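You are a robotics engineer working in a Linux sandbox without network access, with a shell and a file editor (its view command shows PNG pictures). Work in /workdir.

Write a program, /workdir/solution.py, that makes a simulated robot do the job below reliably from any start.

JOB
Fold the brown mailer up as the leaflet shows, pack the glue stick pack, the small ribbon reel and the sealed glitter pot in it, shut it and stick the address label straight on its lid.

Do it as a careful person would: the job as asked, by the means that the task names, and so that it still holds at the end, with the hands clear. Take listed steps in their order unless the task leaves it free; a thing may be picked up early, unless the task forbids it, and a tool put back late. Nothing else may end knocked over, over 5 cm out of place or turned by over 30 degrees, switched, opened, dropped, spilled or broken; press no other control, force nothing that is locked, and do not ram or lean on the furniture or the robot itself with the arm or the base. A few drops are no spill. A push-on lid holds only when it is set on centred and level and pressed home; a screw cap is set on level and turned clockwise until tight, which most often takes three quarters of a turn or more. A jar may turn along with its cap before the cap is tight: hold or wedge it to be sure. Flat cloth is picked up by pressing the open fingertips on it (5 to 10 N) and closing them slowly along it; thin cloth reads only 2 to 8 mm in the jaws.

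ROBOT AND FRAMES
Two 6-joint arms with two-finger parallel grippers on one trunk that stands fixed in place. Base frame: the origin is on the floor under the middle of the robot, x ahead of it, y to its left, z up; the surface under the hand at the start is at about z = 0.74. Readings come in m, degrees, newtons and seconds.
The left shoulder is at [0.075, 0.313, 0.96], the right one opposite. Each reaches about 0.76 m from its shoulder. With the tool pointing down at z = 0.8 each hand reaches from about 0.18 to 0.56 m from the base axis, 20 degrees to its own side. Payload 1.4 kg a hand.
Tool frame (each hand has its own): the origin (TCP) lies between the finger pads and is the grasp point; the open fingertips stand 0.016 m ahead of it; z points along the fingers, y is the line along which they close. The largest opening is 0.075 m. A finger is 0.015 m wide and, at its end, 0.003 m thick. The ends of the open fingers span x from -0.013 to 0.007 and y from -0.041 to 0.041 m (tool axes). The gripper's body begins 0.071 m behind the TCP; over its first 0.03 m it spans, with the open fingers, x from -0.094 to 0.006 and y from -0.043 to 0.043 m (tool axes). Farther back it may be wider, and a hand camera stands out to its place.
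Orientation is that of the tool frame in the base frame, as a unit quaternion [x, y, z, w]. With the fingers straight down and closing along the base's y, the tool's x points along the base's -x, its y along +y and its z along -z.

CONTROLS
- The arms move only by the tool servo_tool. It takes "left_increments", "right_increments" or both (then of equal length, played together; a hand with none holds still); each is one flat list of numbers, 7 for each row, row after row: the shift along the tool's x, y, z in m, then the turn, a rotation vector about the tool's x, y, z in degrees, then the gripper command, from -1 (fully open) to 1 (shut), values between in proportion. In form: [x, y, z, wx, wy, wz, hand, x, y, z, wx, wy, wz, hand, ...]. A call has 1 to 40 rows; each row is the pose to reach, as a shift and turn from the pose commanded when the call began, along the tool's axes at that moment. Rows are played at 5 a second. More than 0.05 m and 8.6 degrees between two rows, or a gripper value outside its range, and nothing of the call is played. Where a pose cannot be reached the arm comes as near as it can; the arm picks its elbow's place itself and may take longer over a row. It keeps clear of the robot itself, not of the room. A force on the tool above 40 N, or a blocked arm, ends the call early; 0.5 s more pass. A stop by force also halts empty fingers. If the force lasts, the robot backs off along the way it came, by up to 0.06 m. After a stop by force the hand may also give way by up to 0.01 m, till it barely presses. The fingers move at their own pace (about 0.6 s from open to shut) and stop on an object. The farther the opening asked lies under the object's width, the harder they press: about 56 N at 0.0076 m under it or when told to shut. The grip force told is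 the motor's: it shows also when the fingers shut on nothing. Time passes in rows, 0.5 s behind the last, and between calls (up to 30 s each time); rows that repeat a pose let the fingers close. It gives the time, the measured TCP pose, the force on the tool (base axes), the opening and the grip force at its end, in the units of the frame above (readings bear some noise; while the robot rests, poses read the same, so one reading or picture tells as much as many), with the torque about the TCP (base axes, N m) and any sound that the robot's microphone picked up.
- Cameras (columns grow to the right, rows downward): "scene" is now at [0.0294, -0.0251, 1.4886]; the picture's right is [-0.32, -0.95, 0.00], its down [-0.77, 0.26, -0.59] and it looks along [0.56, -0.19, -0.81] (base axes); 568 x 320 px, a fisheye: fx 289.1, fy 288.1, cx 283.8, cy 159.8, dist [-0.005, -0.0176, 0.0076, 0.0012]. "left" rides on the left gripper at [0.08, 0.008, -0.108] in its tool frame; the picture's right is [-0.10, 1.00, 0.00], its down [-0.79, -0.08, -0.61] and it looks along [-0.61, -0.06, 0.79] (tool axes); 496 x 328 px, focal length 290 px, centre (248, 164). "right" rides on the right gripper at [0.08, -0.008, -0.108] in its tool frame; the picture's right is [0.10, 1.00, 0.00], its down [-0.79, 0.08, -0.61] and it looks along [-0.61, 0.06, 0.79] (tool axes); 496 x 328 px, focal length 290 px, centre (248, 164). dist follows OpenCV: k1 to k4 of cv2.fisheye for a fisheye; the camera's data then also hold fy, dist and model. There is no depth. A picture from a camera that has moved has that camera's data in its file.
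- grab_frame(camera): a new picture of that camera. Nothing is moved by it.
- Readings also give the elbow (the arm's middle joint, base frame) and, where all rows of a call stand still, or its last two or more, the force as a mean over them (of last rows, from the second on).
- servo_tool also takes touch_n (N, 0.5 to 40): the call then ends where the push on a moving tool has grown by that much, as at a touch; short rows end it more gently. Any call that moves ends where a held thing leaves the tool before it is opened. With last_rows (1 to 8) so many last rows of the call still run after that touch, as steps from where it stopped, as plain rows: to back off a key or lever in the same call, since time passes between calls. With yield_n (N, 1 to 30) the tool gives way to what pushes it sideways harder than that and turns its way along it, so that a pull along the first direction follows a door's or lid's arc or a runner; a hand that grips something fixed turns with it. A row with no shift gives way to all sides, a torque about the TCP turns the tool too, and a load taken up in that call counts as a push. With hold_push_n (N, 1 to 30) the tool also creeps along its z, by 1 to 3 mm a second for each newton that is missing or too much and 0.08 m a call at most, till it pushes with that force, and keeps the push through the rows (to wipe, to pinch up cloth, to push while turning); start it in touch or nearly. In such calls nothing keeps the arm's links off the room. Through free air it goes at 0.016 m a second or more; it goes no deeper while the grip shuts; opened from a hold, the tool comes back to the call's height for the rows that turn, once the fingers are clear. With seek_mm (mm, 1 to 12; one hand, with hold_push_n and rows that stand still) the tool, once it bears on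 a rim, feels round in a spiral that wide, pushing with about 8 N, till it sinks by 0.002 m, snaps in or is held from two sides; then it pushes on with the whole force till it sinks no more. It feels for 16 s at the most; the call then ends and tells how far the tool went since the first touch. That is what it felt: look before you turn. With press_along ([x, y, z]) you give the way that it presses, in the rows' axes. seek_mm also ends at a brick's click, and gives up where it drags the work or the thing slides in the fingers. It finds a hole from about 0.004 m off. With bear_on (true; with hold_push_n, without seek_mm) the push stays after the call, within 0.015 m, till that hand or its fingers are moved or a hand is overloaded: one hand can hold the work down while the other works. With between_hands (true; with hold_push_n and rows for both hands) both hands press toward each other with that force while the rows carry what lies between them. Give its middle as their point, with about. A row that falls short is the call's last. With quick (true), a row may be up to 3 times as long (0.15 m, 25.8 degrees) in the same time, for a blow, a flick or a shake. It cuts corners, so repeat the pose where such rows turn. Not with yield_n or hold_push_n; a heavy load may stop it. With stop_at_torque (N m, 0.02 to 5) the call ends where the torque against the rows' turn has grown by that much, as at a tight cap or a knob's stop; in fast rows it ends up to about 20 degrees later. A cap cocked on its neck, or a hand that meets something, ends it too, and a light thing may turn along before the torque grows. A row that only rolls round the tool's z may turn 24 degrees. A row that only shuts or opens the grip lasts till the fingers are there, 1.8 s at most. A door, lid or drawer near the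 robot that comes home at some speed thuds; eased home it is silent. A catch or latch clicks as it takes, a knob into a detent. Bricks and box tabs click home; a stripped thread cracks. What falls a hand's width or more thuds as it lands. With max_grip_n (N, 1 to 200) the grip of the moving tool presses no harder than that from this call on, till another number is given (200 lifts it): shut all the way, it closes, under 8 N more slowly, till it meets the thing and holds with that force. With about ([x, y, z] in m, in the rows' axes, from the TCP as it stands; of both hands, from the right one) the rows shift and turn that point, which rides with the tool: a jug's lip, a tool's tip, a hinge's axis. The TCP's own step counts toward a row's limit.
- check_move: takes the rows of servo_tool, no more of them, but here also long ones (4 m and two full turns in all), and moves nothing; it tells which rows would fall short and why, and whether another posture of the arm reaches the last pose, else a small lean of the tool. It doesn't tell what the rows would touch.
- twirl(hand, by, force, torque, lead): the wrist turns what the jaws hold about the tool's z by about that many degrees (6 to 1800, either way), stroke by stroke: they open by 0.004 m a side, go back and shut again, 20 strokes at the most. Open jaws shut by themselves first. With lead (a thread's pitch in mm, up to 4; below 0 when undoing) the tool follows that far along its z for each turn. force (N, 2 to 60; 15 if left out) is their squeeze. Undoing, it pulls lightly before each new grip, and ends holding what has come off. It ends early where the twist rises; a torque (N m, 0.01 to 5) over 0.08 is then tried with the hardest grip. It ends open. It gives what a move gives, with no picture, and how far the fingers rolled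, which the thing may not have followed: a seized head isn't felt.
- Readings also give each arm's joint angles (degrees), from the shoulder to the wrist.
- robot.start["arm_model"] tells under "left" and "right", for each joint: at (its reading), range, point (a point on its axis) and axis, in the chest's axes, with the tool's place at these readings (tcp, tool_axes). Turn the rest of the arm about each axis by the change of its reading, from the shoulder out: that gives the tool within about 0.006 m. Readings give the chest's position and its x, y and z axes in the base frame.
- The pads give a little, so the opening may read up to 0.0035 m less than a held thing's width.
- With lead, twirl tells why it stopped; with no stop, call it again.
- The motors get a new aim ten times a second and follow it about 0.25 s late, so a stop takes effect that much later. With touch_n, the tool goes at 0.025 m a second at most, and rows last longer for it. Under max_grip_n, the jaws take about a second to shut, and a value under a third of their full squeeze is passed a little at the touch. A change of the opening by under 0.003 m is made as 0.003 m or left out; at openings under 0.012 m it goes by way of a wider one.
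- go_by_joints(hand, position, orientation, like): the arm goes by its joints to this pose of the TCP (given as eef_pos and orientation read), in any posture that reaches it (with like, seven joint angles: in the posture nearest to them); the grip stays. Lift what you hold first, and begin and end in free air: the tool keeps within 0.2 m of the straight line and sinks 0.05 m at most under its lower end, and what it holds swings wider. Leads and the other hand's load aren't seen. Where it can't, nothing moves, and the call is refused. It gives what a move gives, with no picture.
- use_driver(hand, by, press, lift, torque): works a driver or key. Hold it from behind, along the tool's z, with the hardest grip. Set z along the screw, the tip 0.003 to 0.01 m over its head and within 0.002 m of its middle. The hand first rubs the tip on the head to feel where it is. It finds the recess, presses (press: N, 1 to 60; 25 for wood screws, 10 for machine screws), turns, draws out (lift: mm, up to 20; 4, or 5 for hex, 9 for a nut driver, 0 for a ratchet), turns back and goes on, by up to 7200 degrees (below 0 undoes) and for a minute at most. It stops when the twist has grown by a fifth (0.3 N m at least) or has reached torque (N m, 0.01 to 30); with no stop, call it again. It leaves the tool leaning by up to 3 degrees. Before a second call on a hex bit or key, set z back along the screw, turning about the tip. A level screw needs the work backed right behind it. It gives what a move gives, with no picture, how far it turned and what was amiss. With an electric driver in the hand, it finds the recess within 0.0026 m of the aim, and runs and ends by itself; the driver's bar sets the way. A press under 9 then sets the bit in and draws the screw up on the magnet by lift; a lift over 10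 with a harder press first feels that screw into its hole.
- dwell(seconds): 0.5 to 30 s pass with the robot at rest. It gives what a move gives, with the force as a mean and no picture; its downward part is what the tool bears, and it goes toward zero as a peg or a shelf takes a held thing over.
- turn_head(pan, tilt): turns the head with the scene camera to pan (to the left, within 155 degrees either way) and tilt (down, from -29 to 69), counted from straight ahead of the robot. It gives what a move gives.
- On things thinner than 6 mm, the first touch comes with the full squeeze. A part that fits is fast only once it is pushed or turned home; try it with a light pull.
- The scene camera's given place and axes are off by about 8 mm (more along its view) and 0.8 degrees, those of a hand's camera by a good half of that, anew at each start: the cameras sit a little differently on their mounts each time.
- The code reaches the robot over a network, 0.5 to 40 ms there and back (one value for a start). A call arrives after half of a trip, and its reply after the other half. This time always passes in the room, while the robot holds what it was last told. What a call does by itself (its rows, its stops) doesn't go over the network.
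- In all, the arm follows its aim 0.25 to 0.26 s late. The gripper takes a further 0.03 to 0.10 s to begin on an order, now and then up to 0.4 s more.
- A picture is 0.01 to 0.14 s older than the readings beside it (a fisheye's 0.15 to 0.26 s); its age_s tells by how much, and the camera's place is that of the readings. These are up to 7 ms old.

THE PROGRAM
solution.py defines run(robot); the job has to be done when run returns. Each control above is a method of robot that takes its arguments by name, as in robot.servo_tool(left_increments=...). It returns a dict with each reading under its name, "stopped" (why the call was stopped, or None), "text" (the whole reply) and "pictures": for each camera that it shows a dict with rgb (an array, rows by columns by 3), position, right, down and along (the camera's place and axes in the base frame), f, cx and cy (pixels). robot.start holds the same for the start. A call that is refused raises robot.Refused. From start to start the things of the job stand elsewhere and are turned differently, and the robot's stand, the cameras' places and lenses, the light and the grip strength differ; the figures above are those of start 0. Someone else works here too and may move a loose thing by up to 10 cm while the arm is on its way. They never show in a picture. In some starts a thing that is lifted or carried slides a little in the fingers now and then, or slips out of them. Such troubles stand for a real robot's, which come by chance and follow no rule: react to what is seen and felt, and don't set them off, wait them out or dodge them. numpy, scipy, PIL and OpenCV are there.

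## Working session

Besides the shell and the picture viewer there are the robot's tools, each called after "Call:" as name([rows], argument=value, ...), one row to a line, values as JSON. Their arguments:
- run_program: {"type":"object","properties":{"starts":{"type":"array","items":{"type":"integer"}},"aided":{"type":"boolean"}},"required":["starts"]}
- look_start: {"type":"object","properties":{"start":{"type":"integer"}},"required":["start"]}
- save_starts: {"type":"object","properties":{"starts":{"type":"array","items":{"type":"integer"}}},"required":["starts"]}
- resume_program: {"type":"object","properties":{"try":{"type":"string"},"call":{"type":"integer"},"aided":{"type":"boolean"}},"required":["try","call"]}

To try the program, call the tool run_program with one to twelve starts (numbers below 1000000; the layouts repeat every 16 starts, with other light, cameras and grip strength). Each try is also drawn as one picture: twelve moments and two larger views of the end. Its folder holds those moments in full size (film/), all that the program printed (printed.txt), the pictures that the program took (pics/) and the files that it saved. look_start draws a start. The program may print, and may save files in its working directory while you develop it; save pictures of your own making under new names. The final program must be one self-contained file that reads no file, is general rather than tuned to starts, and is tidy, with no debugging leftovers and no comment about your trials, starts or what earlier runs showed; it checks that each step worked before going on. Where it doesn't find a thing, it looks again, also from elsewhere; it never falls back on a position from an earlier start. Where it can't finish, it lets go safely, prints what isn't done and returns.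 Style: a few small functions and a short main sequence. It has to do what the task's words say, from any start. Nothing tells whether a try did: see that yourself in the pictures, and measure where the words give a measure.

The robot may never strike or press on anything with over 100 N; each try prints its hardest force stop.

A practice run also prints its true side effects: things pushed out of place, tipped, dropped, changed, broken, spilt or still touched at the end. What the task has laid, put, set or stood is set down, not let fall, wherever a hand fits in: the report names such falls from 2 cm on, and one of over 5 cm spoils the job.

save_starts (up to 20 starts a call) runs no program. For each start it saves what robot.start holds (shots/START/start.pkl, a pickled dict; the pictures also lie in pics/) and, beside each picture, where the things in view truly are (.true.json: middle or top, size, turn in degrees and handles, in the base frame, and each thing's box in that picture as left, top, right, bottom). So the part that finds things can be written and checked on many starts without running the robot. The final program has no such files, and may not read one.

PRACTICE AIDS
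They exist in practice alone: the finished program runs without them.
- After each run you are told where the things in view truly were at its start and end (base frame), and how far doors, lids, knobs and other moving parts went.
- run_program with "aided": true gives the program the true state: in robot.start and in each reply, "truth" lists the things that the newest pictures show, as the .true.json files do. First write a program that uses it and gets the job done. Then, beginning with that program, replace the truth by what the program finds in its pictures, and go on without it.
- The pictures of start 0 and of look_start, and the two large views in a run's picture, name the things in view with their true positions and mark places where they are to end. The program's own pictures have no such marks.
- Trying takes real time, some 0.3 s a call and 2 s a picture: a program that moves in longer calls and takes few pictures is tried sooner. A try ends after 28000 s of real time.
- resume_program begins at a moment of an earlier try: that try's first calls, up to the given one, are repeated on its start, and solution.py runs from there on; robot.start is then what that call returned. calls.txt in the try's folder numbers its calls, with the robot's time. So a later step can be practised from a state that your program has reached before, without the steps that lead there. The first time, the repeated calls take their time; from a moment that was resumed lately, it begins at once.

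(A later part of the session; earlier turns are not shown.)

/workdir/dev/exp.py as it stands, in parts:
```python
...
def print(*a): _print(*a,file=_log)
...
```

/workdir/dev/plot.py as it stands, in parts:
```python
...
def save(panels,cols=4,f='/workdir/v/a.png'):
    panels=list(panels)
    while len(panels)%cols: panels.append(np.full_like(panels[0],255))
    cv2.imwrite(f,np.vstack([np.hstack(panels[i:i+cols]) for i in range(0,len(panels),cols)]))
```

```bash
cd /workdir && python3 - <<'E'
from PIL import Image
import glob
d='runs/106_start102/pics/'
fs=sorted(glob.glob(d+'*_right.png'))[-8:]
print(fs)
im=Image.new('RGB',(496*2,328*2))
for i,f in enumerate([d+'671_right.png' if False else fs[1],fs[3],fs[5],fs[7]]):
    im.paste(Image.open(f),((i%2)*496,(i//2)*328))
im.save('/tmp/a.png')
E
cat src/89_job.py src/90_main.py; cat dev/full.py; grep -n "def spot_label" -A32 src/50_rig.py; grep -n "def arrive" -A45 src/*.py | head -120; sed -n 590,626p runs/106_start102/calls.txt
```

```text
['runs/106_start102/pics/659_right.png', 'runs/106_start102/pics/669_right.png', 'runs/106_start102/pics/687_right.png', 'runs/106_start102/pics/697_right.png', 'runs/106_start102/pics/713_right.png', 'runs/106_start102/pics/723_right.png', 'runs/106_start102/pics/739_right.png', 'runs/106_start102/pics/749_right.png']


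# ---------------------------------------------------------------- the job

def first_place(room):
    """Where the blank is to lie across the table, with room for a hand at its front edge."""
    return room.place_for(RIM_POINT[OUTER, :2], [(u, -0.14) for u in (-0.06, -0.01, 0.04)], np.array([0.38, 0.03, 180]), (0.38, 0.45))


def second_place(room):
    """Where the mailer is to face the robot, with room for its side walls, its open lid and the hands."""
    beside = [(u, v) for v, right in ((-0.06, 0.26), (-0.03, 0.26), (0, 0.25), (0.05, 0.23), (0.1, 0.23)) for u in np.linspace(-0.21, right, 16)]
    behind = [(u, 0.19) for u in np.arange(-0.08, 0.1, 0.02)]
    return room.place_for(SIDE_RIMS, beside + behind, np.array([0.4, -0.04, -90]), (0.39, 0.42))


def get_ready(rig):
    """Find the blank and the free room on the table, and learn the errors of both arms."""
    park(rig, *SIDE, wide=True)
    rig.known.state[POSE] = 0.42, -0.05, 0
    view = find_mailer(rig, range(0, 360, 5))
    rig.room = Room(rig.known.state, view)
    for hand in SIDE:
        calibrate(rig, hand)


def start_walls(rig):
    """Turn the blank so that it lies between the hands, and give its back and front creases a first bend."""
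    if rig.known.angle('back') < 12:
        turn_flat_blank(rig, first_place(rig.room))
    start_back_wall(rig)
    start_front_wall(rig)


def fold_back_wall(rig):
    if rig.known.angle('back') < 80:
        bend_back_wall(rig)


def face_mailer(rig, tolerance=0.04):
    """Turn the mailer's front to the robot, in a place with room on both sides; bring it back there if it has been moved."""
    goal = second_place(rig.room)
    for part in 1, 1.6:
        if misses(rig.known.pose, goal) > part * tolerance:
            carry(rig, goal)
            survey(rig, ('back',))


def fold_front_wall(rig):
    face_mailer(rig)
    if rig.known.angle('back') > LEANING + 6:
        lean_lid(rig)
    if rig.known.angle('front') < 78:
        bend_front_wall(rig)


def fold_ears(rig, hand):
    face_mailer(rig)
    hold = hold_base(rig, OTHER[hand], 20)
    for wall in 'back', 'front':
        if rig.known.angle(f'{hand} {wall} ear') < 70:
            bend_ear(rig, hand, wall)
    let_go(rig, {OTHER[hand]: hold})


def start_wall(rig, hand):
    face_mailer(rig, 0.05)
    start_side(rig, hand)


def roll_wall(rig, hand):
    """Raise a side wall, roll its inner wall over the ears and press the tab home, unless it has clicked and stands."""
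    angle = lambda panel: rig.known.angle(f'{hand} {panel}')
    if angle('outer') < 80 or not rig.clicks:
        hold, rig.clicks = hold_base(rig, OTHER[hand], 17), 0
        if angle('outer') < 80 and angle('top') + max(0, angle('inner')) < 30:
            raise_side(rig, hand)
            crease_top(rig, hand)
        if angle('outer') < 80 and hand == 'right':
            square_walls(rig)
        roll_side(rig, hand)
        click_tab(rig, hand, seat_tab(rig, hand))
        let_go(rig, {OTHER[hand]: hold})
    for panel in 'outer', 'top', 'inner':
        rig.known.expect(f'{hand} {panel}', 90 if rig.clicks else 55, 1)
    if not rig.clicks:
        raise Trouble('the tab did not click')


def fold_wing(rig, hand):
    face_mailer(rig, 0.055)
    hold = hold_middle(rig, OTHER[hand])
    bend_wing(rig, hand)
    rig.arrive({OTHER[hand]: [hold._replace(force=0 * Z, step=0.02), backed(hold, 0.07), backed(hold, 0.16)]})


def fold_flap(rig):
    hold = hold_wall(rig, 'left', 14)
    bend_flap(rig, 'right')
    let_go(rig, {'left': hold}, 0.03)


def pack(rig, thing):
    """Put an item into the mailer. If it slips from the fingers it is taken again, unless it has dropped in."""
    if thing.name in rig.packed:
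        return
    if 'left' not in rig.load or rig.width('left') < 0.01:
        slipped = rig.load.pop('left', None)
        park(rig, 'left', wide=True)
        seen = search(rig, thing, [0.45, 0.2, TABLE + 0.022], 0.38)
        if slipped and (inside(rig.mailer(), seen.centre) if seen else thing is POT):  # in the mailer, the front wall hides the pot's colour
            return
        if not seen:
            raise Trouble(f'the {thing.name} is not to be seen')
        pick(rig, thing, seen)
    lay_in(rig, thing)


def shut(rig):
    if rig.known.angle('lid') > 0:
        survey(rig, ('lid', 'flap'))
    hold = hold_wall(rig, 'left', 18)
    tuck_flap(rig)
    let_go(rig, {'left': hold}, 0.03)
    park(rig, 'left')
    press_lid(rig)


def stick_label(rig):
    if 'right' not in rig.load and not label_on_lid(rig):
        peel_label(rig)
    if 'right' in rig.load:
        lay_label(rig, *line_up_label(rig))
    rub_label(rig)
    if not label_on_lid(rig):
        raise Trouble('the label is not on the lid')


# Each step names the creases that are measured after it, with the least angles that they have to show.
TRIES = 4
Step = namedtuple('Step', 'name action arguments goals')
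JOB = [
    Step('finding the blank', get_ready, (), {}),
    Step('starting the walls', start_walls, (), {'back': 20, 'front': 10}),
    Step('folding the back wall', fold_back_wall, (), {'back': 80}),
    Step('turning the mailer', face_mailer, (0.014,), {'back': 70}),
    Step('folding the front wall', fold_front_wall, (), {'back': 60, 'front': 78}),
    *(Step(f'folding the {hand} ears', fold_ears, (hand,), {'back': 60, 'front': 70, f'{hand} back ear': 70, f'{hand} front ear': 70})
      for hand in ('left', 'right')),
    *(step for hand in ('right', 'left') for step in (
        Step(f'starting the {hand} wall', start_wall, (hand,), {f'{hand} outer': 14}),
        Step(f'rolling the {hand} wall', roll_wall, (hand,), {f'{hand} outer': 80, f'{hand} inner': 70}))),
    *(Step(f'folding the {hand} wing', fold_wing, (hand,), {'lid': -60, f'{hand} wing': 80}) for hand in ('right', 'left')),
    Step('folding the tuck flap', fold_flap, (), {'lid': -60, 'flap': 35}),
    *(Step(f'packing the {thing.name}', pack, (thing,), {'lid': -80, 'flap': 20}) for thing in (PACK, REEL, POT)),
    Step('shutting the lid', shut, (), {'lid': 85}),
    Step('sticking the label on', stick_label, (), {'lid': 85})]


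def carry_out(rig, step):
    """Do a step and look whether it worked; if not, back off and do it again."""
    trouble = None
    for _ in range(TRIES):
        try:
            if trouble:
                retreat(rig, *SIDE)
                survey(rig, step.goals)
            step.action(rig, *step.arguments)
            survey(rig, step.goals)
            for crease, least in step.goals.items():
                if rig.known.angle(crease) < least:
                    raise Trouble(f'the {crease} did not stay bent')
            return
        except (Trouble, ValueError, rig.robot.Refused) as error:
            trouble = error
    raise Trouble(trouble)


def leave(rig):
    """Put back what is still held, and take both hands out of the way."""
    retreat(rig, *SIDE)
    for hand, (taken, _) in rig.load.items():
        park(rig, hand)
        rig.arrive({hand: [raised(taken, 0.07)._replace(opening=0.), raised(taken, 0.003)._replace(opening=0., step=0.01)]})
        rig.grip(hand, taken.opening, max_grip_n=200)
        rig.arrive({hand: [backed(taken, 0.07)]})
    park(rig, *SIDE, wide=True)


def run(robot):
    rig, undone = Rig(robot), list(JOB)
    try:
        while undone:
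            carry_out(rig, undone[0])
            undone.pop(0)
    except Trouble as trouble:
        print(f'Gave up because {trouble}. Not done:', ', '.join(step.name for step in undone))
    try:
        leave(rig)
    except Trouble as trouble:
        print(f'The hands may not be clear: {trouble}')
TRIES = 3
def test(robot): go(robot)
181:    def spot_label(self, camera, near, yaw, tilt=0):
182-        return sight_label(self.known.state, self.view(camera), near, yaw, tilt)
183-
184-    def mailer(self, hand='right'):
185-        return Place(self.known.pose, -SIDE[hand])
186-
187-
188-class Place:
189-    """The mailer's axes on the table; with u mirrored, the left hand can do as the right one does."""
190-
191-    def __init__(self, pose, mirror=1):
192-        self.origin, self.axes = np.array([*pose[:2], TABLE]), spin(pose[2] * Z) * [mirror, 1, 1]
193-        self.u, self.v = self.axes.T[:2]
194-
195-    def at(self, u, v, w=0.):
196-        return self.origin + self.axes @ [u, v, w]
197-
198-    def tool(self, lean_u, lean_v, camera):
199-        """A tool that leans toward +u and +v, with its camera toward a bearing counted from u."""
200-        return frame(-self.axes @ np.r_[np.tan(np.radians([lean_u, lean_v])), 1], self.axes @ [cosd(camera), sind(camera), 0])
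201-
202-
203-def between(x, xs, rows):
204-    """Rows of numbers, given at the places xs, interpolated at x."""
205-    return np.array([np.interp(x, xs, column) for column in np.transpose(rows)])
206-
207-
208-def leaning(heading, lean, tilt=0):
209-    """A tool that leans toward its camera, which points to this heading, and is tilted about that direction."""
210-    return spin(heading * Z) @ spin(tilt * X) @ Place([0, 0, 0]).tool(lean, 0, 0)
211-
212-
213-def from_shoulder(hand, point, lean, sideways=0, roll=0):
src/50_rig.py:139:    def arrive(self, paths):
src/50_rig.py-140-        """A move that ends in free air, and lasts till the arms have stopped swaying."""
src/50_rig.py-141-        self.move(paths)
src/50_rig.py-142-        for _ in range(8):
src/50_rig.py-143-            before = [self.read(hand)[0] for hand in paths]
src/50_rig.py-144-            self.wait(0.5)
src/50_rig.py-145-            if np.abs(np.subtract(before, [self.read(hand)[0] for hand in paths])).max() < 0.0006:
src/50_rig.py-146-                break
src/50_rig.py-147-        self.settle(*paths)
src/50_rig.py-148-
src/50_rig.py-149-    def grip(self, hand, opening, **options):
src/50_rig.py-150-        """Open or shut the jaws where they are, and again if a jolt halts them. Tells how far they stay apart."""
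src/50_rig.py-151-        for _ in range(3):
src/50_rig.py-152-            with suppress(Trouble):
src/50_rig.py-153-                if not self.play({hand: [(*forward(hand, self.aim[hand])[:2], opening)] * 2}, **options):
src/50_rig.py-154-                    break
src/50_rig.py-155-        return self.width(hand)
src/50_rig.py-156-
src/50_rig.py-157-    def wait(self, seconds):
src/50_rig.py-158-        self.reply = self.robot.dwell(seconds=seconds)
src/50_rig.py-159-
src/50_rig.py-160-    def turn_head(self, pan, tilt):
src/50_rig.py-161-        if np.abs(np.subtract(self.head, (pan, tilt))).max() > 1:
src/50_rig.py-162-            self.reply, self.head = self.robot.turn_head(pan=float(pan), tilt=float(tilt)), (pan, tilt)
src/50_rig.py-163-            self.wait(0.5)
src/50_rig.py-164-
src/50_rig.py-165-    def view(self, camera):
src/50_rig.py-166-        self.reply = {**self.reply, **self.robot.grab_frame(camera=camera)}
src/50_rig.py-167-        return make_view(camera, self.reply['pictures'][camera], {hand: self.read(hand) for hand in SIDE},
src/50_rig.py-168-                         {hand: self.width(hand) for hand in SIDE})
src/50_rig.py-169-
src/50_rig.py-170-    def look(self, camera):
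src/50_rig.py-171-        return self.known.take_in(self.view(camera))
src/50_rig.py-172-
src/50_rig.py-173-    def glance(self, hand):
src/50_rig.py-174-        """Check a hand's place against the mailer from close by."""
src/50_rig.py-175-        self.known.doubt(POSE, (0.002, 0.002, 1))
src/50_rig.py-176-        self.look(hand)
src/50_rig.py-177-
src/50_rig.py-178-    def spot(self, camera, thing, near, reach):
src/50_rig.py-179-        return sight(self.known.state, self.view(camera), thing, np.asarray(near), reach)
src/50_rig.py-180-
src/50_rig.py-181-    def spot_label(self, camera, near, yaw, tilt=0):
src/50_rig.py-182-        return sight_label(self.known.state, self.view(camera), near, yaw, tilt)
src/50_rig.py-183-
src/50_rig.py-184-    def mailer(self, hand='right'):
590 977.6 s servo_tool
591 979.0 s servo_tool
592 979.9 s servo_tool
593 980.8 s servo_tool
594 981.5 s servo_tool
595 982.5 s servo_tool
596 983.6 s servo_tool
597 984.6 s servo_tool
598 986.3 s servo_tool
599 987.3 s dwell
600 989.8 s servo_tool
601 990.8 s dwell
602 991.8 s dwell
603 992.8 s servo_tool
604 994.1 s servo_tool
605 1004.6 s dwell
606 1006.5 s servo_tool
607 1007.5 s dwell
608 1011.0 s servo_tool
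609 1012.0 s dwell
610 1012.0 s grab_frame
611 1012.0 s grab_frame
612 1012.1 s grab_frame
613 1015.2 s servo_tool
614 1016.2 s dwell
615 1016.2 s grab_frame
616 1016.2 s grab_frame
617 1021.4 s servo_tool
618 1022.4 s dwell
619 1022.4 s grab_frame
620 1026.2 s servo_tool
621 1027.2 s dwell
622 1027.2 s grab_frame
623 1029.8 s servo_tool
624 1030.8 s dwell
625 1031.9 s servo_tool
626 1032.8 s servo_tool
```

View /tmp/a.png

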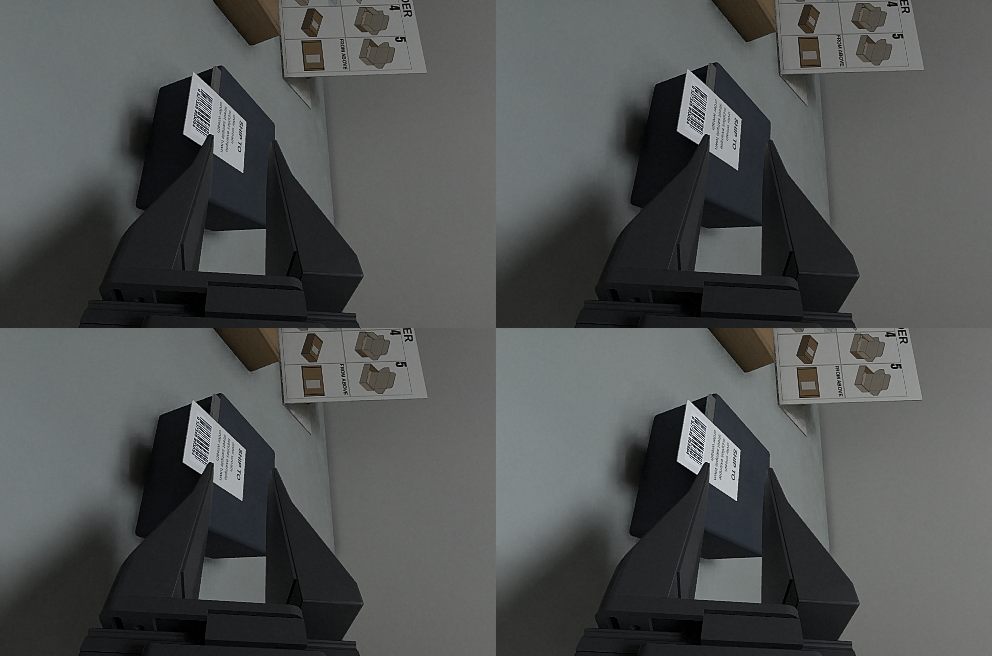

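```bash
cd /workdir && python3 - <<'E'
import json,glob
for f in sorted(glob.glob('shots/6/*.true.json')+glob.glob('shots/6/pics/*.true.json'))[:1]:
    d=json.load(open(f))
    for t in (d if isinstance(d,list) else d.get('things',d)):
        if 'label' in str(t): print(t)
E
cat dev/cal.py; cat mk.sh; ls dev; grep -n "def sight_label" -A50 src/45_things.py; sed -n 1,138p src/50_rig.py
```

```text
{'name': 'address label', 'centre': [0.319, -0.298, 0.815], 'size': [0.05, 0.075, 0.0], 'yaw': -94.0, 'tilt': 0, 'foot_top_z': [0.815, 0.816]}
TRIES = 3
def test(robot): go(robot, last=0)
#!/bin/bash
cd /workdir; cat src/[1-8]*.py dev/debug.py "$@" > solution.py; python3 -c "import ast;ast.parse(open('solution.py').read())"
armov.py
base0.py
bk.py
box.py
c1.py
c2.py
c3.pkl
c3.py
c4.pkl
c4.py
c5.py
c6.py
c7.py
cal.py
cal1.py
cal2.py
cal24.pkl
cal3.py
cal4.py
cam.py
core.py
debug.py
dry.py
dry2.py
e1.py
e10.py
e11.py
e12.py
e13.py
e14.py
e15.py
e16.py
e17.py
e18.py
e19.py
e2.py
e20.py
e3.py
e4.py
e5.py
e6.py
e7.py
e8.py
e9.py
ed.py
edges.py
exp.py
fit_arms.py
fit_arms2.py
fit_arms3.py
fit_trunk.py
fric.py
full.py
hand.py
inbox.py
k1.py
k10.py
k11.py
k12.py
k13.py
k14.py
k15.py
k16.py
k17.py
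k18.py
k19.py
k2.py
k20.py
k21.py
k22.py
k23.py
k24.py
k25.py
k26.py
k27.py
k3.py
k4.py
k5.py
k6.py
k7.py
k8.py
k9.py
kit.py
lab.py
lay.py
layouts.pkl
le.py
lib.py
mont.py
one.py
ov.py
p1.py
pl.py
plan.py
plot.py
prim.py
prim2.py
r1.py
r10.py
r11.py
r12.py
r13.py
r14.py
r15.py
r16.py
r17.py
r18.py
r19.py
r2.py
r20.py
r21.py
r22.py
r23.py
r24.py
r25.py
r26.py
r27.py
r28.py
r29.py
r3.py
r4.py
r5.py
r6.py
r7.py
r8.py
r9.py
rect.py
side.py
t.py
t1.py
t2.py
t3.py
t4.py
t5.py
t6.py
tk.py
tr.py
trunkpts.pkl
u1.py
u2.py
u3.py
u4.py
u5.py
u6.py
u7.py
u8.py
u9.py
v1.py
v2.py
vis0.py
w1.py
w2.py
w3.py
w4.py
w5.py
w6.py
wg.py
x1.py
x2.py
x3.py
x4.py
94:def sight_label(state, view, near, yaw, tilt=0):
95-    """The pose, close to this one, in which the label's rim is brightest against its surroundings; None if there is none."""
96-    camera, random = true_camera(state, view)[0], np.random.default_rng(0)
97-    image = cv2.GaussianBlur(np.log(np.float32(view.picture['rgb'][..., 2]) + 8), (0, 0), 0.7)
98-    outward = np.repeat([X, Y, -X, -Y], 10, 0)
99-    rim = (outward + np.tile(np.linspace(-0.9, 0.9, 10), 4)[:, None] * np.cross(Z, outward)) * LABEL.corners.max(0)
100-    spread = np.array([0.03, 0.03, 0.008, 12, 6, 3])
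101-    start, changes = np.r_[near, yaw, tilt, 0], random.uniform(-1, 1, (12000, 6)) * [1, 1, 0.5, 1, 0.5, 0]
102-    for width in 0.003, 0.003, 0.002, 0.002, 0.0015, 0.001, 0.001:
103-        poses = start + changes * spread
104-        R = Rotation.from_euler('ZXY', poses[:, 3:], degrees=True)
105-        inner, outer = (sample(image, project(view.picture, camera, poses[:, None, :3] + (rim + side * outward) @ R.inv().as_matrix()))
106-                        for side in (-width, width))
107-        fits = np.nan_to_num(np.tanh((inner - outer) / 0.3)).mean(1) - 0.03 * (changes[:, 2:] ** 2).sum(1)
108-        best = np.argsort(-fits)[:30]
109-        changes = changes[best].repeat(50, 0) + random.normal(0, width, (1500, 6)) * [25, 25, 70, 50, 70, 70]
110-    return Sight(poses[best, :3].mean(0), poses[best, 3].mean(), fits[best[0]]) if fits[best[0]] > 0.62 else None


# ---------------------------------------------------------------- moving and looking

OPEN = 0.075
FRICTION = np.array([.2, .25, .25, .2, .3, .2])  # degrees by which each joint trails its command
FLEX = 0.00025                                   # metres per newton by which the links bend, unseen by the readings
Way = namedtuple('Way', 'tip R opening force step', defaults=(0., np.zeros(3), 0.04))
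Load = namedtuple('Load', 'taken angle')         # the way in which a held thing was taken, and the tool's lean or swing in it


def raised(way, height):
    return Way(way.tip + height * Z, way.R, way.opening)


def backed(way, distance):
    return Way(way.tip - distance * way.R[:, 2], way.R, way.opening)


def touching(point, R, toward=-Z, force=0 * Z, step=0.015):
    """The way that puts the shut fingers' foremost corner, toward a direction, on this point."""
    x, y, _ = np.tanh(R.T @ toward / 0.1)
    return Way(point - R @ [0.0075 * x - 0.0025, 0.003 * y, 0], R, 0., force, step)


def leg(hand, start, end, count):
    """Poses from one set of joint angles to another, with the fingertips on a straight line if that is in reach."""
    poses = [forward(hand, q)[:2] for q in np.linspace(start, end, count + 1)]
    straight = [(tip, R) for tip, (_, R) in zip(np.linspace(poses[0][0], poses[-1][0], count + 1), poses)]
    return straight if all(joints(hand, *pose)[1] > 1 for pose in straight[1:-1]) else poses


def too_far(poses, step):
    return any(np.linalg.norm(b[0] - a[0]) > step or np.linalg.norm(spin_between(a[1], b[1])) > 8 for a, b in zip(poses, poses[1:]))


class Rig:
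    """The robot, moved in true coordinates, and what its pictures have told."""

    def __init__(self, robot):
        self.robot, self.reply, self.known, self.clicks, self.head = robot, robot.start, Estimate(), 0, (0, 0)
        self.lag = {hand: np.zeros(6) for hand in SIDE}
        self.aim = {hand: joints(hand, *self.read(hand))[0] for hand in SIDE}
        self.last = {hand: Way(*self.read(hand), OPEN) for hand in SIDE}
        self.opening, self.load, self.packed, self.room = {hand: OPEN for hand in SIDE}, {}, set(), None

    def read(self, hand):
        R = Rotation.from_quat(self.reply[f'{hand}_orientation']).as_matrix()
        return np.array(self.reply[f'{hand}_eef_pos']) + TIP * R[:, 2], R

    def pose(self, hand):
        return as_it_is(hand, self.known.state[ARM[hand]], *self.read(hand))[:2]

    def width(self, hand):
        return self.reply[f'{hand}_grip_width']

    def command(self, hand, way):
        """The joint angles for a way, and the degrees left to the joints or the millimetres left to the body."""
        q, margin = command_for(hand, self.known.state[ARM[hand]], way.tip + FLEX * way.force, way.R, way.force)
        return q, min(margin, 1000 * gap_to_body(hand, *forward(hand, q)[:2], way.opening) - 6)

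    def adapted(self, hand, way):
        """The way with the tool turned a little, if it has to be, till it is in reach."""
        for _ in range(9):
            if self.command(hand, way)[1] > 1:
                return way
            way = max((way._replace(R=spin(2 * axis) @ way.R) for axis in DIRECTIONS), key=lambda way: self.command(hand, way)[1])
        raise Trouble('a pose is out of reach')

    def reaches(self, hand, ways, margin=3):
        return all(self.command(hand, way)[1] > margin for way in ways)

    def ease(self, hand, ways):
        least = min(self.command(hand, way)[1] for way in ways)
        return min(20, least) + 4 * min(0, least - 3)

    def settle(self, *hands):
        """Take the commanded pose from the readings, of hands that rest in free air."""
        for hand in hands:
            self.aim[hand] = joints(hand, *self.read(hand))[0] + self.lag[hand]

    def plan(self, paths):
        """The rows that take the hands through these ways, and the row at which each way ends."""
        rows, ends = {hand: [(*forward(hand, self.aim[hand])[:2], None)] for hand in paths}, []
        for ways in zip(*paths.values()):
            legs = {}
            for hand, way in zip(paths, ways):
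                q = self.command(hand, way)[0]
                self.lag[hand] = np.clip(q - self.aim[hand] + 2 * self.lag[hand], -FRICTION, FRICTION)
                legs[hand], self.aim[hand] = (self.aim[hand], q + self.lag[hand]), q + self.lag[hand]
            count = 1
            while any(too_far(leg(hand, *legs[hand], count), way.step) for hand, way in zip(paths, ways)):
                count += 1
            for hand, way in zip(paths, ways):
                rows[hand] += [(*pose, way.opening) for pose in leg(hand, *legs[hand], count)[1:]]
            ends.append(count + sum(ends[-1:]))
        return rows, ends

    def move(self, paths, tries=4):
        """Take one hand or both through equally many ways, and go on after a harmless stop."""
        if not tries:
            raise Trouble('a move was stopped again and again')
        paths = {hand: [self.adapted(hand, way) for way in ways] for hand, ways in paths.items()}
        rows, ends = self.plan(paths)
        self.last.update({hand: ways[-1] for hand, ways in paths.items()})
        for first in range(0, ends[-1], 40):
            row = self.play({hand: rows[hand][first:first + 41] for hand in paths})
            if row:
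                return self.move({hand: ways[np.searchsorted(ends[:-1], first + row):] for hand, ways in paths.items()}, tries - 1)

    def play(self, rows, **options):
        """Tells the row of a harmless stop: card that gave way between the jaws, or a jolt on the hand that holds still."""
        increments, before = {}, dict(self.opening)
        for hand, ((tip0, R0, _), *rest) in rows.items():
            increments[f'{hand}_increments'] = [
                float(value) for tip, R, opening in rest for value in
                (*(R0.T @ (tip - TIP * R[:, 2] - tip0) + TIP * Z), *spin_between(R0, R), 1 - 2 * opening / OPEN)]
        try:
            self.reply = self.robot.servo_tool(**increments, **options)
        except self.robot.Refused as refusal:
            self.settle(*rows)
            raise Trouble(f'a move was refused: {refusal}')
        self.clicks += 'click' in self.reply['text']
        self.opening.update({hand: poses[-1][2] for hand, poses in rows.items()})
        why = self.reply['stopped'] or 'out of reach' * ('out of reach' in self.reply['text'])
        if not why:
            return None
        for hand in SIDE if self.reply['stopped'] else rows:
            self.lag[hand] = np.zeros(6)
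            self.settle(hand)
        stop = re.search(r'row (\d+) \((left|right) hand', why)
        if not stop or stop[2] in rows and not ('left the tool' in why and before[stop[2]] + self.width(stop[2]) > 0.001):
            raise Trouble(f'a move ended early: {why}')
        for hand in SIDE.keys() - rows.keys():
            if self.last[hand].force[2] < -5:
                self.move({hand: [self.last[hand]._replace(force=0.75 * self.last[hand].force)]})
        return int(stop[1])
```

```bash
cd /workdir && for r in runs/104_start*; do echo $r; grep -n -i -E "label|peel" $r/log.txt | cut -c1-200 | head -8; done | head -120
```

```text
runs/104_start64
366:   items pack(5 29 12) y-179 t0 reel(-350 155 20) y-143 t18 pot(-274 68 25) y-95 t0 label(362 40 75) y31 t0
387:   items pack(6 33 12) y177 t0 reel(-19 -10 15) y-145 t0 pot(-273 68 25) y-95 t0 label(363 40 75) y31 t0
406:   items pack(5 33 12) y177 t0 reel(-21 -11 15) y-147 t0 pot(38 -10 16) y-90 t0 label(362 16 75) y28 t0
436:-- 17 sticking the label on
439:580   spot left label: None | (452 -401 815) y-60 t0
440:583   spot scene label: (455 -399 816) y-59.0 f0.93 | (452 -401 815) y-60 t0
441:584 peel_label: r(412 -17 136) e(-1 -0 1) F(-0 -1 1) w30 | (417 -44 741) -88 t0 
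442:586   spot right label: (452 -401 818) y-59.6 f0.98 | (452 -401 815) y-60 t0
runs/104_start65
390:   items pack(-3 26 12) y-4 t0 reel(-234 -60 20) y88 t19 pot(-402 59 25) y-12 t0 label(361 156 75) y31 t0
409:   items pack(-3 28 12) y-4 t0 reel(-18 -13 24) y111 t20 pot(-402 59 25) y-12 t0 label(361 156 75) y31 t0
430:   items pack(-3 29 12) y-3 t0 reel(-20 -12 15) y113 t0 pot(39 -10 16) y-20 t0 label(364 140 75) y29 t0
460:-- 17 sticking the label on
463:598   spot left label: None | (565 -491 815) y-65 t0
464:601   spot scene label: (559 -493 816) y-63.5 f0.91 | (565 -491 815) y-65 t0
465:602 peel_label: r(413 105 125) e(-7 -1 -3) F(2 1 -1) w30 | (448 -119 741) -94 t0 
466:605   spot right label: (553 -492 819) y-64.4 f0.97 | (565 -491 815) y-65 t0
runs/104_start67
398:   items pack(3 29 12) y179 t0 reel(-379 -13 24) y-80 t0 pot(-258 -67 25) y-46 t0 label(309 32 75) y-17 t0
417:   items pack(3 31 12) y178 t0 reel(-20 -8 15) y-86 t0 pot(-256 -66 25) y-45 t0 label(309 43 75) y-16 t0
436:   items pack(3 32 12) y178 t0 reel(-23 -9 15) y-89 t0 pot(36 -12 16) y-36 t0 label(307 15 75) y-20 t0
466:-- 17 sticking the label on
469:651   spot left label: None | (436 -366 815) y-110 t0
470:654   spot scene label: (446 -369 815) y-109.7 f0.95 | (436 -366 815) y-110 t0
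471:655 peel_label: r(320 -52 125) e(-1 -0 -1) F(-0 -1 1) w30 | (422 -59 741) -89 t0 
472:657   spot right label: (441 -371 815) y-109.8 f0.94 | (436 -366 815) y-110 t0
runs/104_start70
359:   items pack(3 29 12) y-180 t0 reel(-294 18 24) y89 t0 pot(-438 -98 20) y-57 t25 label(342 -111 75) y-5 t0
378:   items pack(4 33 12) y177 t0 reel(-18 -7 15) y84 t0 pot(-438 -99 20) y-57 t25 label(342 -112 75) y-5 t0
399:   items pack(3 33 12) y176 t0 reel(-25 -9 15) y75 t0 pot(39 -7 16) y-100 t0 label(331 -132 75) y-8 t0
429:-- 17 sticking the label on
432:573   spot left label: None | (319 -298 815) y-94 t0
433:576   spot scene label: (327 -306 815) y-94.6 f0.98 | (319 -298 815) y-94 t0
434:577 peel_label: r(367 -182 125) e(-0 2 2) F(-1 -1 2) w30 | (423 37 741) -85 t0 
435:579   spot right label: (322 -307 816) y-94.7 f0.96 | (319 -298 815) y-94 t0
runs/104_start71
389:   items pack(2 30 12) y-180 t0 reel(-256 -48 20) y44 t19 pot(-415 -77 25) y-148 t0 label(369 6 75) y18 t0
408:   items pack(2 31 12) y178 t0 reel(-24 -9 15) y55 t0 pot(-415 -67 25) y-149 t0 label(370 1 75) y17 t0
429:   items pack(3 32 12) y178 t0 reel(-24 -10 15) y55 t0 pot(36 -19 16) y-172 t0 label(364 -38 75) y12 t0
459:-- 17 sticking the label on
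462:604   spot left label: None | (410 -413 815) y-74 t0
463:607   spot scene label: (418 -413 816) y-72.6 f0.90 | (410 -413 815) y-74 t0
464:608 peel_label: r(408 -82 133) e(-0 -1 -1) F(-0 -1 0) w30 | (420 -48 741) -86 t0 
465:610   spot right label: (414 -413 817) y-74.1 f0.99 | (410 -413 815) y-74 t0
runs/104_start72
457:   items pack(-1 32 12) y179 t0 reel(-292 33 24) y86 t0 pot(-382 13 25) y18 t0 label(329 86 75) y7 t0
476:   items pack(-1 35 12) y178 t0 reel(-20 -6 15) y97 t0 pot(-381 13 25) y18 t0 label(330 86 75) y7 t0
495:   items pack(-2 34 12) y178 t0 reel(-24 -7 15) y93 t0 pot(35 -4 16) y-9 t0 label(330 45 75) y1 t0
525:-- 17 sticking the label on
528:686   spot left label: None | (511 -366 815) y-82 t0
529:689   spot scene label: (517 -366 815) y-83.1 f0.98 | (511 -366 815) y-82 t0
530:690 peel_label: r(353 -8 127) e(-2 1 -1) F(1 -0 2) w30 | (415 -52 741) -82 t0 
531:692   spot right label: (511 -370 818) y-81.9 f0.95 | (511 -366 815) y-82 t0
runs/104_start74
363:   items pack(-3 28 12) y-178 t0 reel(-230 -213 20) y133 t19 pot(-290 -61 25) y-47 t0 label(393 -98 75) y-18 t0
384:   items pack(-3 28 12) y-178 t0 reel(-21 -1 26) y174 t29 pot(-290 -57 25) y-48 t0 label(392 -106 75) y-19 t0
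403:   items pack(-3 29 12) y-177 t0 reel(-25 -6 25) y175 t25 pot(34 -13 16) y-46 t0 label(380 -140 75) y-23 t0
433:-- 17 sticking the label on
436:575   spot left label: None | (312 -443 815) y-110 t0
437:578   spot scene label: (313 -442 815) y-109.9 f0.95 | (312 -443 815) y-110 t0
438:579 peel_label: r(387 -201 140) e(1 -0 0) F(-1 1 0) w30 | (431 -57 741) -86 t0 
439:581   spot right label: (306 -444 816) y-110.0 f0.99 | (312 -443 815) y-110 t0
runs/104_start76
398:   items pack(3 34 17) y-1 t90 reel(-342 -107 20) y94 t19 pot(-327 110 25) y-146 t0 label(298 30 75) y-23 t0
431:   items pack(3 34 17) y-2 t90 reel(-22 -1 15) y6 t0 pot(-325 115 25) y-147 t0 label(298 24 75) y-24 t0
450:   items pack(4 35 17) y-2 t90 reel(-26 -1 15) y3 t0 pot(31 -14 16) y-149 t0 label(295 -10 75) y-29 t0
480:-- 17 sticking the label on
483:648   spot left label: None | (428 -390 815) y-118 t0
484:651   spot scene label: (431 -389 815) y-117.4 f0.95 | (428 -390 815) y-118 t0
485:652 peel_label: r(300 -68 130) e(-4 -1 0) F(1 -0 2) w30 | (428 -98 741) -88 t0 
486:654   spot right label: (424 -391 816) y-117.0 f0.94 | (428 -390 815) y-118 t0
runs/104_start78
362:   items pack(3 29 12) y-180 t0 reel(-345 -78 24) y76 t0 pot(-350 31 25) y-32 t0 label(339 -71 75) y7 t0
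381:   items pack(4 33 12) y177 t0 reel(-18 -7 15) y63 t0 pot(-349 30 25) y-32 t0 label(340 -72 75) y7 t0
400:   items pack(4 33 12) y177 t0 reel(-21 -8 15) y59 t0 pot(39 -12 16) y-49 t0 label(329 -101 75) y3 t0
430:-- 17 sticking the label on
433:570   spot left label: None | (352 -329 815) y-85 t0
434:573   spot scene label: (350 -327 815) y-85.1 f0.99 | (352 -329 815) y-85 t0
435:574 peel_label: r(364 -159 133) e(2 -1 1) F(-0 1 1) w30 | (437 -1 741) -87 t0 
436:577   spot right label: (346 -329 818) y-86.0 f0.98 | (352 -329 815) y-85 t0
runs/104_start79
389:   items pack(-11 29 12) y179 t0 reel(-251 -109 24) y132 t0 pot(-421 -166 19) y45 t19 label(355 -82 75) y-20 t0
408:   items pack(-11 33 12) y177 t0 reel(-22 -7 15) y157 t0 pot(-420 -166 19) y45 t19 label(356 -82 75) y-20 t0
429:   items pack(-10 35 12) y-180 t0 reel(-23 -8 15) y156 t0 pot(36 -1 16) y25 t0 label(346 -112 75) y-24 t0
459:-- 17 sticking the label on
462:591   spot left label: None | (339 -434 815) y-111 t0
463:594   spot scene label: (336 -441 815) y-110.6 f0.95 | (339 -434 815) y-111 t0
464:595 peel_label: r(345 -172 141) e(-2 -1 -0) F(-2 1 0) w30 | (433 -83 741) -87 t0 
465:597   spot right label: (330 -444 817) y-110.9 f0.97 | (339 -434 815) y-111 t0
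runs/104_start85
365:   items pack(3 29 12) y-2 t0 reel(-230 -125 21) y-37 t21 pot(-380 -114 25) y-53 t0 label(323 -24 75) y20 t0
384:   items pack(4 32 12) y-4 t0 reel(-21 -9 15) y8 t0 pot(-379 -116 25) y-53 t0 label(323 -26 75) y20 t0
403:   items pack(3 33 12) y-3 t0 reel(-22 -8 15) y8 t0 pot(38 -14 16) y-67 t0 label(315 -62 75) y15 t0
433:-- 17 sticking the label on
436:566   spot left label: None | (361 -404 815) y-75 t0
437:569   spot scene label: (372 -399 816) y-73.3 f0.94 | (361 -404 815) y-75 t0
438:570 peel_label: r(357 -93 134) e(-3 -1 -1) F(0 -0 1) w30 | (414 -92 741) -91 t0 
439:572   spot right label: (365 -400 818) y-74.8 f0.94 | (361 -404 815) y-75 t0
runs/104_start91
423:   items pack(9 27 17) y-180 t90 reel(-376 -114 21) y-6 t22 pot(-295 86 25) y96 t0 label(310 5 75) y34 t0
442:   items pack(9 31 17) y176 t90 reel(-18 -9 15) y-66 t0 pot(-293 91 25) y95 t0 label(311 -1 75) y33 t0
461:   items pack(9 31 17) y177 t90 reel(-24 -11 15) y-69 t0 pot(34 -23 16) y91 t0 label(306 -30 75) y29 t0
491:-- 17 sticking the label on
494:661   spot left label: None | (387 -323 815) y-58 t0
495:664   spot scene label: (393 -328 816) y-57.4 f0.90 | (387 -323 815) y-58 t0
496:665 peel_label: r(360 -68 134) e(-2 -1 -1) F(1 -0 1) w30 | (401 -15 741) -87 t0 
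497:667   spot right label: (387 -330 818) y-58.4 f0.97 | (387 -323 815) y-58 t0
```

```bash
cd /workdir && sed -n 429,460p runs/104_start70/log.txt | cut -c1-220; cat dev/debug.py; cat dev/lab.py | head -40; python3 - <<'E'
import json,glob
for f in sorted(glob.glob('shots/6/*.true.json')+glob.glob('shots/6/pics/*.true.json')):
    d=json.load(open(f))
    for t in (d if isinstance(d,list) else d.get('things',d)):
        if 'label' in str(t): print(t)
E
```

```text
-- 17 sticking the label on
569 overlook_lid: l(-32 -8 184) e(-2 2 -1) F(-2 -3 -1) w0 | (423 37 741) -85 t0 
572   look left ok n160 0.58 dtip(-1 2 0) (431 32 -85) front=88~0 back=89~0 lid=97~1 flap=90~3 LfrontE=84~1 LbackE=89~1 Louter=90~0 Ltop=90~1 Linner=87~1 Lwing=89~1 RfrontE=84~1 RbackE=88~1 Router=89~0 Rtop=90~1 Rinner=8
573   spot left label: None | (319 -298 815) y-94 t0
576   spot scene label: (327 -306 815) y-94.6 f0.98 | (319 -298 815) y-94 t0
577 peel_label: r(367 -182 125) e(-0 2 2) F(-1 -1 2) w30 | (423 37 741) -85 t0 
579   spot right label: (322 -307 816) y-94.7 f0.96 | (319 -298 815) y-94 t0
580 peel_label: r(328 -164 77) e(-0 -3 2) F(5 -7 3) w30 | (423 37 741) -85 t0 
582 grip r(330 -157 89) F(2 -2 5) w0.4/54N | (423 37 741) -85 t0 
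583 peel_label: r(328 -157 160) e(-0 4 -1) F(-0 0 -1) w0 | (423 37 741) -85 t0 
585 overlook_lid: l(-30 -10 184) e(0 -0 -1) F(1 1 1) w0 | (423 37 741) -85 t0 
587   look left ok n154 0.58 dtip(-0 1 -0) (430 31 -85) front=88~0 back=89~0 lid=97~1 flap=90~2 LfrontE=84~1 LbackE=89~1 Louter=90~0 Ltop=90~1 Linner=87~1 Lwing=89~1 RfrontE=84~1 RbackE=88~1 Router=89~0 Rtop=90~1 Rinner=
588 line_up_label: r(83 -12 139) e(-1 -3 -7) F(1 -1 1) w0 | (423 37 741) -85 t0 
589 line_up_label: r(24 -12 105) e(-0 -4 -5) F(2 -0 3) w0 | (423 37 741) -85 t0 
591   spot left label: (439 16 831) y-86.4 f0.85 | (430 18 825) y-86 t44
592 line_up_label: r(29 -10 111) e(0 0 1) F(-0 -1 2) w0 | (423 37 741) -85 t0 
594   spot left label: (440 16 838) y-85.3 f0.87 | (432 16 831) y-85 t43
595 line_up_label: r(31 -9 109) e(-1 0 -2) F(-0 0 -1) w0 | (423 37 741) -85 t0 
597   spot left label: (441 11 833) y-84.6 f0.86 | (433 14 828) y-85 t44
598 lay_label: r(29 -19 79) e(-1 3 17) F(2 -2 5) w0 | (423 37 741) -85 t0 
599 come_down: l(23 17 69) e(0 -1 0) F(-0 0 -0) w0 | (423 37 741) -85 t0 
601 press: l(21 19 55) e(-2 1 -2) F(-1 -1 6) w0 | (423 37 741) -85 t0 
602 lay_label: r(93 -33 76) e(1 -1 0) F(-0 0 -2) w14 | (423 37 741) -85 t0 
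604 let_go: l(22 17 75) e(-1 -0 -2) F(1 0 -1) w0 | (423 37 741) -85 t0 
608 rub_label: l(35 27 64) e(-0 -3 -5) F(-0 1 -2) w0 | (423 37 741) -85 t0 
609 rub_label: l(10 28 65) e(-0 -2 -5) F(-1 1 -1) w0 | (423 37 741) -85 t0 Rtop=93
610 rub_label: l(14 2 68) e(3 -2 -1) F(2 3 -1) w0 | (423 37 741) -85 t0 
611 rub_label: l(35 2 65) e(0 -2 -4) F(-1 -1 -1) w0 | (423 37 741) -85 t0 
612 rub_label: l(36 -23 65) e(1 -1 -4) F(-1 -2 -1) w0 | (423 37 741) -85 t0 
613 rub_label: l(11 -23 65) e(0 -1 -4) F(-1 -1 -0) w0 | (423 37 741) -85 t0 
614 overlook_lid: l(-31 -11 185) e(-1 -1 0) F(3 2 0) w0 | (423 37 741) -85 t0 
617   look left ok n151 0.59 dtip(2 -1 -0) (431 33 -85) front=88~0 back=89~0 lid=97~0 flap=90~2 LfrontE=84~1 LbackE=89~1 Louter=90~0 Ltop=90~1 Linner=87~1 Lwing=89~1 RfrontE=84~1 RbackE=88~1 Router=89~0 Rtop=90~1 Rinner=


# ================================================================ DEBUG (not part of the final program)
import pickle, time, traceback, os, glob, builtins
np.set_printoptions(precision=1, suppress=True, linewidth=200)
_log = open('log.txt', 'w', buffering=1)
def log(*a, **k): builtins.print(*a, file=_log, **k)
def fmt(v): return '(' + ' '.join(f'{x:.0f}' for x in v) + ')'
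def short(n): return n.replace('brown mailer ', '').replace(' wall', '').replace('lid wing', 'wing').replace('tuck ', '')
def tiny(n): return n.replace('right ', 'R').replace('left ', 'L').replace(' ear', 'E')
class Proxy:
    def __init__(s, robot): s.r = robot; s.start = robot.start; s.Refused = robot.Refused; s.calls = 0; s.T = {}; s.seen = []; s.note(robot.start); s.t0 = time.time(); s.time = 0
    def note(s, r):
        if r.get('truth'): s.seen = [short(t['name']) for t in r['truth']]
        for t in r.get('truth') or []: s.T[short(t['name'])] = t
        s.time = r.get('time_s', 0)
    def __getattr__(s, name):
        def call(**kw):
            s.calls += 1; r = getattr(s.r, name)(**kw); s.note(r)
            extra = [l for l in r.get('text', '').split('\n') if l and not l.startswith(('left_', 'right_', 'time_s', 'chest', 'head', 'left joints', 'right joints', 'stops so far'))]
            if extra and name != 'grab_frame': log('   >>', ' | '.join(extra)[:300])
            return r
        return call
    shown = {}
    def changed(s):
        o = [n for n in sorted(s.T) if 'now' in s.T[n] and abs(s.T[n]['now'] - s.shown.get(n, 0)) > 0.9]
        s.shown.update({n: s.T[n]['now'] for n in o})
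        return ' '.join(f"{tiny(n)}={s.T[n]['now']:.0f}" for n in o)
    def angles(s):
        m = s.T.get('brown mailer')
        if not m: return ''
        return f"{fmt(1000 * np.array(m['centre']))} {m['yaw']:.0f} t{m['tilt']} " + s.changed()
_move, _view, _take, _wait = Rig.move, Rig.view, Estimate.take_in, Rig.wait
_shots = []
def _dbg_move(rig, paths, *a, **k):
    who = [f.name for f in traceback.extract_stack()[:-1] if not f.name.startswith(('_', '<')) and f.name not in ('step_through', 'move', 'arrive', 'trace')][-1]
    try: _move(rig, paths, *a, **k)
    except Trouble as t:
        log('   !!', t, {h: [round(rig.command(h, w)[1]) for w in ws] for h, ws in paths.items()}); raise
    finally:
        m = rig.mailer(); o = f'{rig.robot.calls} {who}:'
        for h, ws in paths.items():
            tip = rig.pose(h)[0]
            o += f" {h[0]}{fmt(m.axes.T @ (tip - m.origin) * 1000)} e{fmt(m.axes.T @ (tip - ws[-1].tip) * 1000)} F{fmt(m.axes.T @ rig.reply[h + '_contact_force'])} w{rig.width(h) * 1000:.0f}" + (f"/{rig.reply[h + '_finger_force']:.0f}N" if rig.reply[h + '_finger_force'] > 1 and rig.width(h) > 0.0008 else '')
        if who != 'park': log(o, '|', rig.robot.angles())
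_grip = Rig.grip
def _dbg_grip(rig, hand, opening, **k):
    w = _grip(rig, hand, opening, **k); m = rig.mailer()
    log(f"{rig.robot.calls} grip {hand[0]}{fmt(m.axes.T @ (rig.pose(hand)[0] - m.origin) * 1000)} F{fmt(m.axes.T @ rig.reply[hand + '_contact_force'])} w{w * 1000:.1f}/{rig.reply[hand + '_finger_force']:.0f}N |", rig.robot.angles()); return w
Rig.grip = _dbg_grip
def _dbg_wait(rig, s):
    _wait(rig, s)
    if s > 0.6: log(rig.robot.calls, 'wait', s, '|', rig.robot.angles())
def _dbg_view(rig, camera):
    t = dict(rig.robot.T); v = _view(rig, camera); global _rig; _rig = rig
    pickle.dump(dict(name=camera, picture=v.picture, poses=v.poses, openings=v.openings, state=rig.known.state.copy(), covariance=rig.known.covariance.copy(), truth=dict(rig.robot.T), seen=rig.robot.seen), open(f'view{rig.robot.calls:04d}.pkl', 'wb'))
    return v
def _dbg_take(known, view, *a):
    before = known.state.copy(); ok = _take(known, view, *a); f = support(known.state, view); o = ''
    if view.name in SIDE:
        rel = lambda st: Place(st[POSE]).axes.T @ (as_it_is(view.name, st[ARM[view.name]], *view.poses[view.name])[0] - Place(st[POSE]).origin) * 1000
        o = f'dtip{fmt(rel(known.state) - rel(before))}'
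    log(f'{_rig.robot.calls}   look {view.name} {"ok" if ok else "FAIL"} n{len(f)} {f.mean() if len(f) else 0:.2f} {o} {fmt(known.pose * [1000, 1000, 1])}', ' '.join(f'{tiny(c)}={known.angle(c):.0f}~{known.spread(c):.0f}' for c in CREASES if abs(known.angle(c)) > 2.5), '|', _rig.robot.angles())
    return ok
Rig.move, Rig.view, Estimate.take_in, Rig.wait = _dbg_move, _dbg_view, _dbg_take, _dbg_wait
def mark(rig, name):
    pickle.dump(dict(calls=rig.robot.calls, T=rig.robot.T, state=rig.known.state, covariance=rig.known.covariance, rig={k: v for k, v in vars(rig).items() if k not in ('robot', 'reply', 'known', 'room', 'last', 'load')}, room=vars(rig.room) if getattr(rig, 'room', None) else None), open(f'mark_{name}.pkl', 'wb'))
    log(f'== {name}: call {rig.robot.calls}, t={rig.robot.time:.0f} s, real {time.time() - rig.robot.t0:.0f} s')
def begin(robot, run=None, name=None):
    rig = Rig(Proxy(robot))
    if run:
        d = pickle.load(open(glob.glob(f'/workdir/runs/{run}*/mark_{name}.pkl')[0], 'rb'))
        if d.get('room'): rig.room = Room.__new__(Room); vars(rig.room).update(d['room'])
        vars(rig).update(d['rig']); rig.known.state, rig.known.covariance, rig.robot.calls = d['state'], d['covariance'], d['calls']; rig.robot.T = {**d['T'], **rig.robot.T}
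    return rig
def run(robot):
    try: test(robot)
    except Exception: log(traceback.format_exc()[-900:])
def cheat(rig):
    for c in CREASES:
        t = rig.robot.T.get(c) or rig.robot.T.get(c.replace(' top', ' top'))
        if t and 'now' in t: rig.known.expect(c, t['now'], 1.5)
TRUE = {'glue stick pack': 'glue stick pack', 'ribbon reel': 'small ribbon reel', 'glitter pot': 'sealed glitter pot', 'label': 'address label'}
_spot = Rig.spot
def _dbg_spot(rig, camera, thing, *a, **k):
    s = _spot(rig, camera, thing, *a, **k); t = rig.robot.T.get(TRUE[thing.name])
    log(f'{rig.robot.calls}   spot {camera} {thing.name}:', s and f'{fmt(s.centre * 1000)} y{s.yaw:.1f} f{s.fit:.2f}', t and f"| {fmt(np.array(t['centre']) * 1000)} y{t['yaw']:.0f} t{t['tilt']}")
    if CHEAT and t and camera != 'scene' and thing in (REEL, POT) and (not s or np.linalg.norm((s.centre - t['centre'])[:2]) > 0.015):
        log('   CHEAT spot'); m = rig.robot.T['brown mailer']; s = Sight(np.array(t['centre']) + np.r_[rig.known.pose[:2] - m['centre'][:2], 0], 0., 1.)
    return s
Rig.spot = _dbg_spot
_spot_label = Rig.spot_label
def _dbg_spot_label(rig, camera, *a, **k):
    s = _spot_label(rig, camera, *a, **k); t = rig.robot.T.get('address label')
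    log(f'{rig.robot.calls}   spot {camera} label:', s and f'{fmt(s.centre * 1000)} y{s.yaw:.1f} f{s.fit:.2f}', t and f"| {fmt(np.array(t['centre']) * 1000)} y{t['yaw']:.0f} t{t['tilt']}")
    return s
Rig.spot_label = _dbg_spot_label
def items(rig):
    m = rig.robot.T.get('brown mailer')
    if m:
        p = Place([*m['centre'][:2], m['yaw']])
        log('   items', ' '.join(f"{k.split()[-1]}{fmt(p.axes.T @ (t['centre'] - p.origin) * 1000)} y{wrap(t['yaw'] - m['yaw']):.0f} t{t['tilt']}" for k in TRUE.values() for t in [rig.robot.T.get(k)] if t))

CHEAT = False
_survey = survey
def survey(rig, creases):
    before = {c: rig.known.angle(c) for c in creases}; t0 = time.process_time()
    _survey(rig, creases); T = rig.robot.T
    log(f'{rig.robot.calls} SURVEY', ' '.join(f"{tiny(c)} {before[c]:.0f}>{rig.known.angle(c):.0f}/{T.get(c, {}).get('now', np.nan):.0f}" for c in creases), f'cpu{time.process_time() - t0:.1f}')
    pickle.dump(dict(creases=list(creases), before=before), open(f'survey{rig.robot.calls:04d}.pkl', 'wb'))
    if CHEAT:
        for c in CREASES:
            if 'now' in T.get(c, {}) and abs(T[c]['now'] - rig.known.angle(c)) > 8 and c in creases: log('   CHEAT', c); rig.known.expect(c, T[c]['now'], 2)
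_retreat = retreat
def retreat(rig, *hands):
    import sys
    log('   TROUBLE', sys._getframe(1).f_locals.get('trouble', 'inner')); _retreat(rig, *hands)
def go(robot, run=None, first=0, last=99):
    rig = begin(robot, run, f's{first}') if run else begin(robot)
    for k, step in list(enumerate(JOB, -1))[first + bool(run):last + 1]:
        log('--', k, step.name); carry_out(rig, step); mark(rig, f's{k + 1}')
        if 'pack' in step.name or 'label' in step.name: items(rig)
    leave(rig); log('ALL DONE')
def pincer(place, dip, swing):
    return spin(-dip * place.u) @ spin(swing * Z) @ frame(place.v, -place.u)
def show(rig, txt=''):
    l = rig.robot.T['address label']; tip, R = rig.pose('right')
    log('   label', txt, 'address label' in rig.robot.seen, fmt(np.array(l['centre']) * 1000), l['yaw'], 't', l['tilt'], l['size'], l['foot_top_z'], 'tip', fmt(tip * 1000), 'rel', fmt(R.T @ (l['centre'] - tip) * 1000))
{'name': 'address label', 'centre': [0.319, -0.298, 0.815], 'size': [0.05, 0.075, 0.0], 'yaw': -94.0, 'tilt': 0, 'foot_top_z': [0.815, 0.816]}
{'name': 'address label', 'centre': [0.319, -0.298, 0.815], 'size': [0.05, 0.075, 0.0], 'yaw': -94.0, 'tilt': 0, 'foot_top_z': [0.815, 0.816]}
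{'name': 'address label', 'centre': [0.319, -0.298, 0.815], 'size': [0.05, 0.075, 0.0], 'yaw': -94.0, 'tilt': 0, 'foot_top_z': [0.815, 0.816], 'box': [383, 156, 405, 182]}
```

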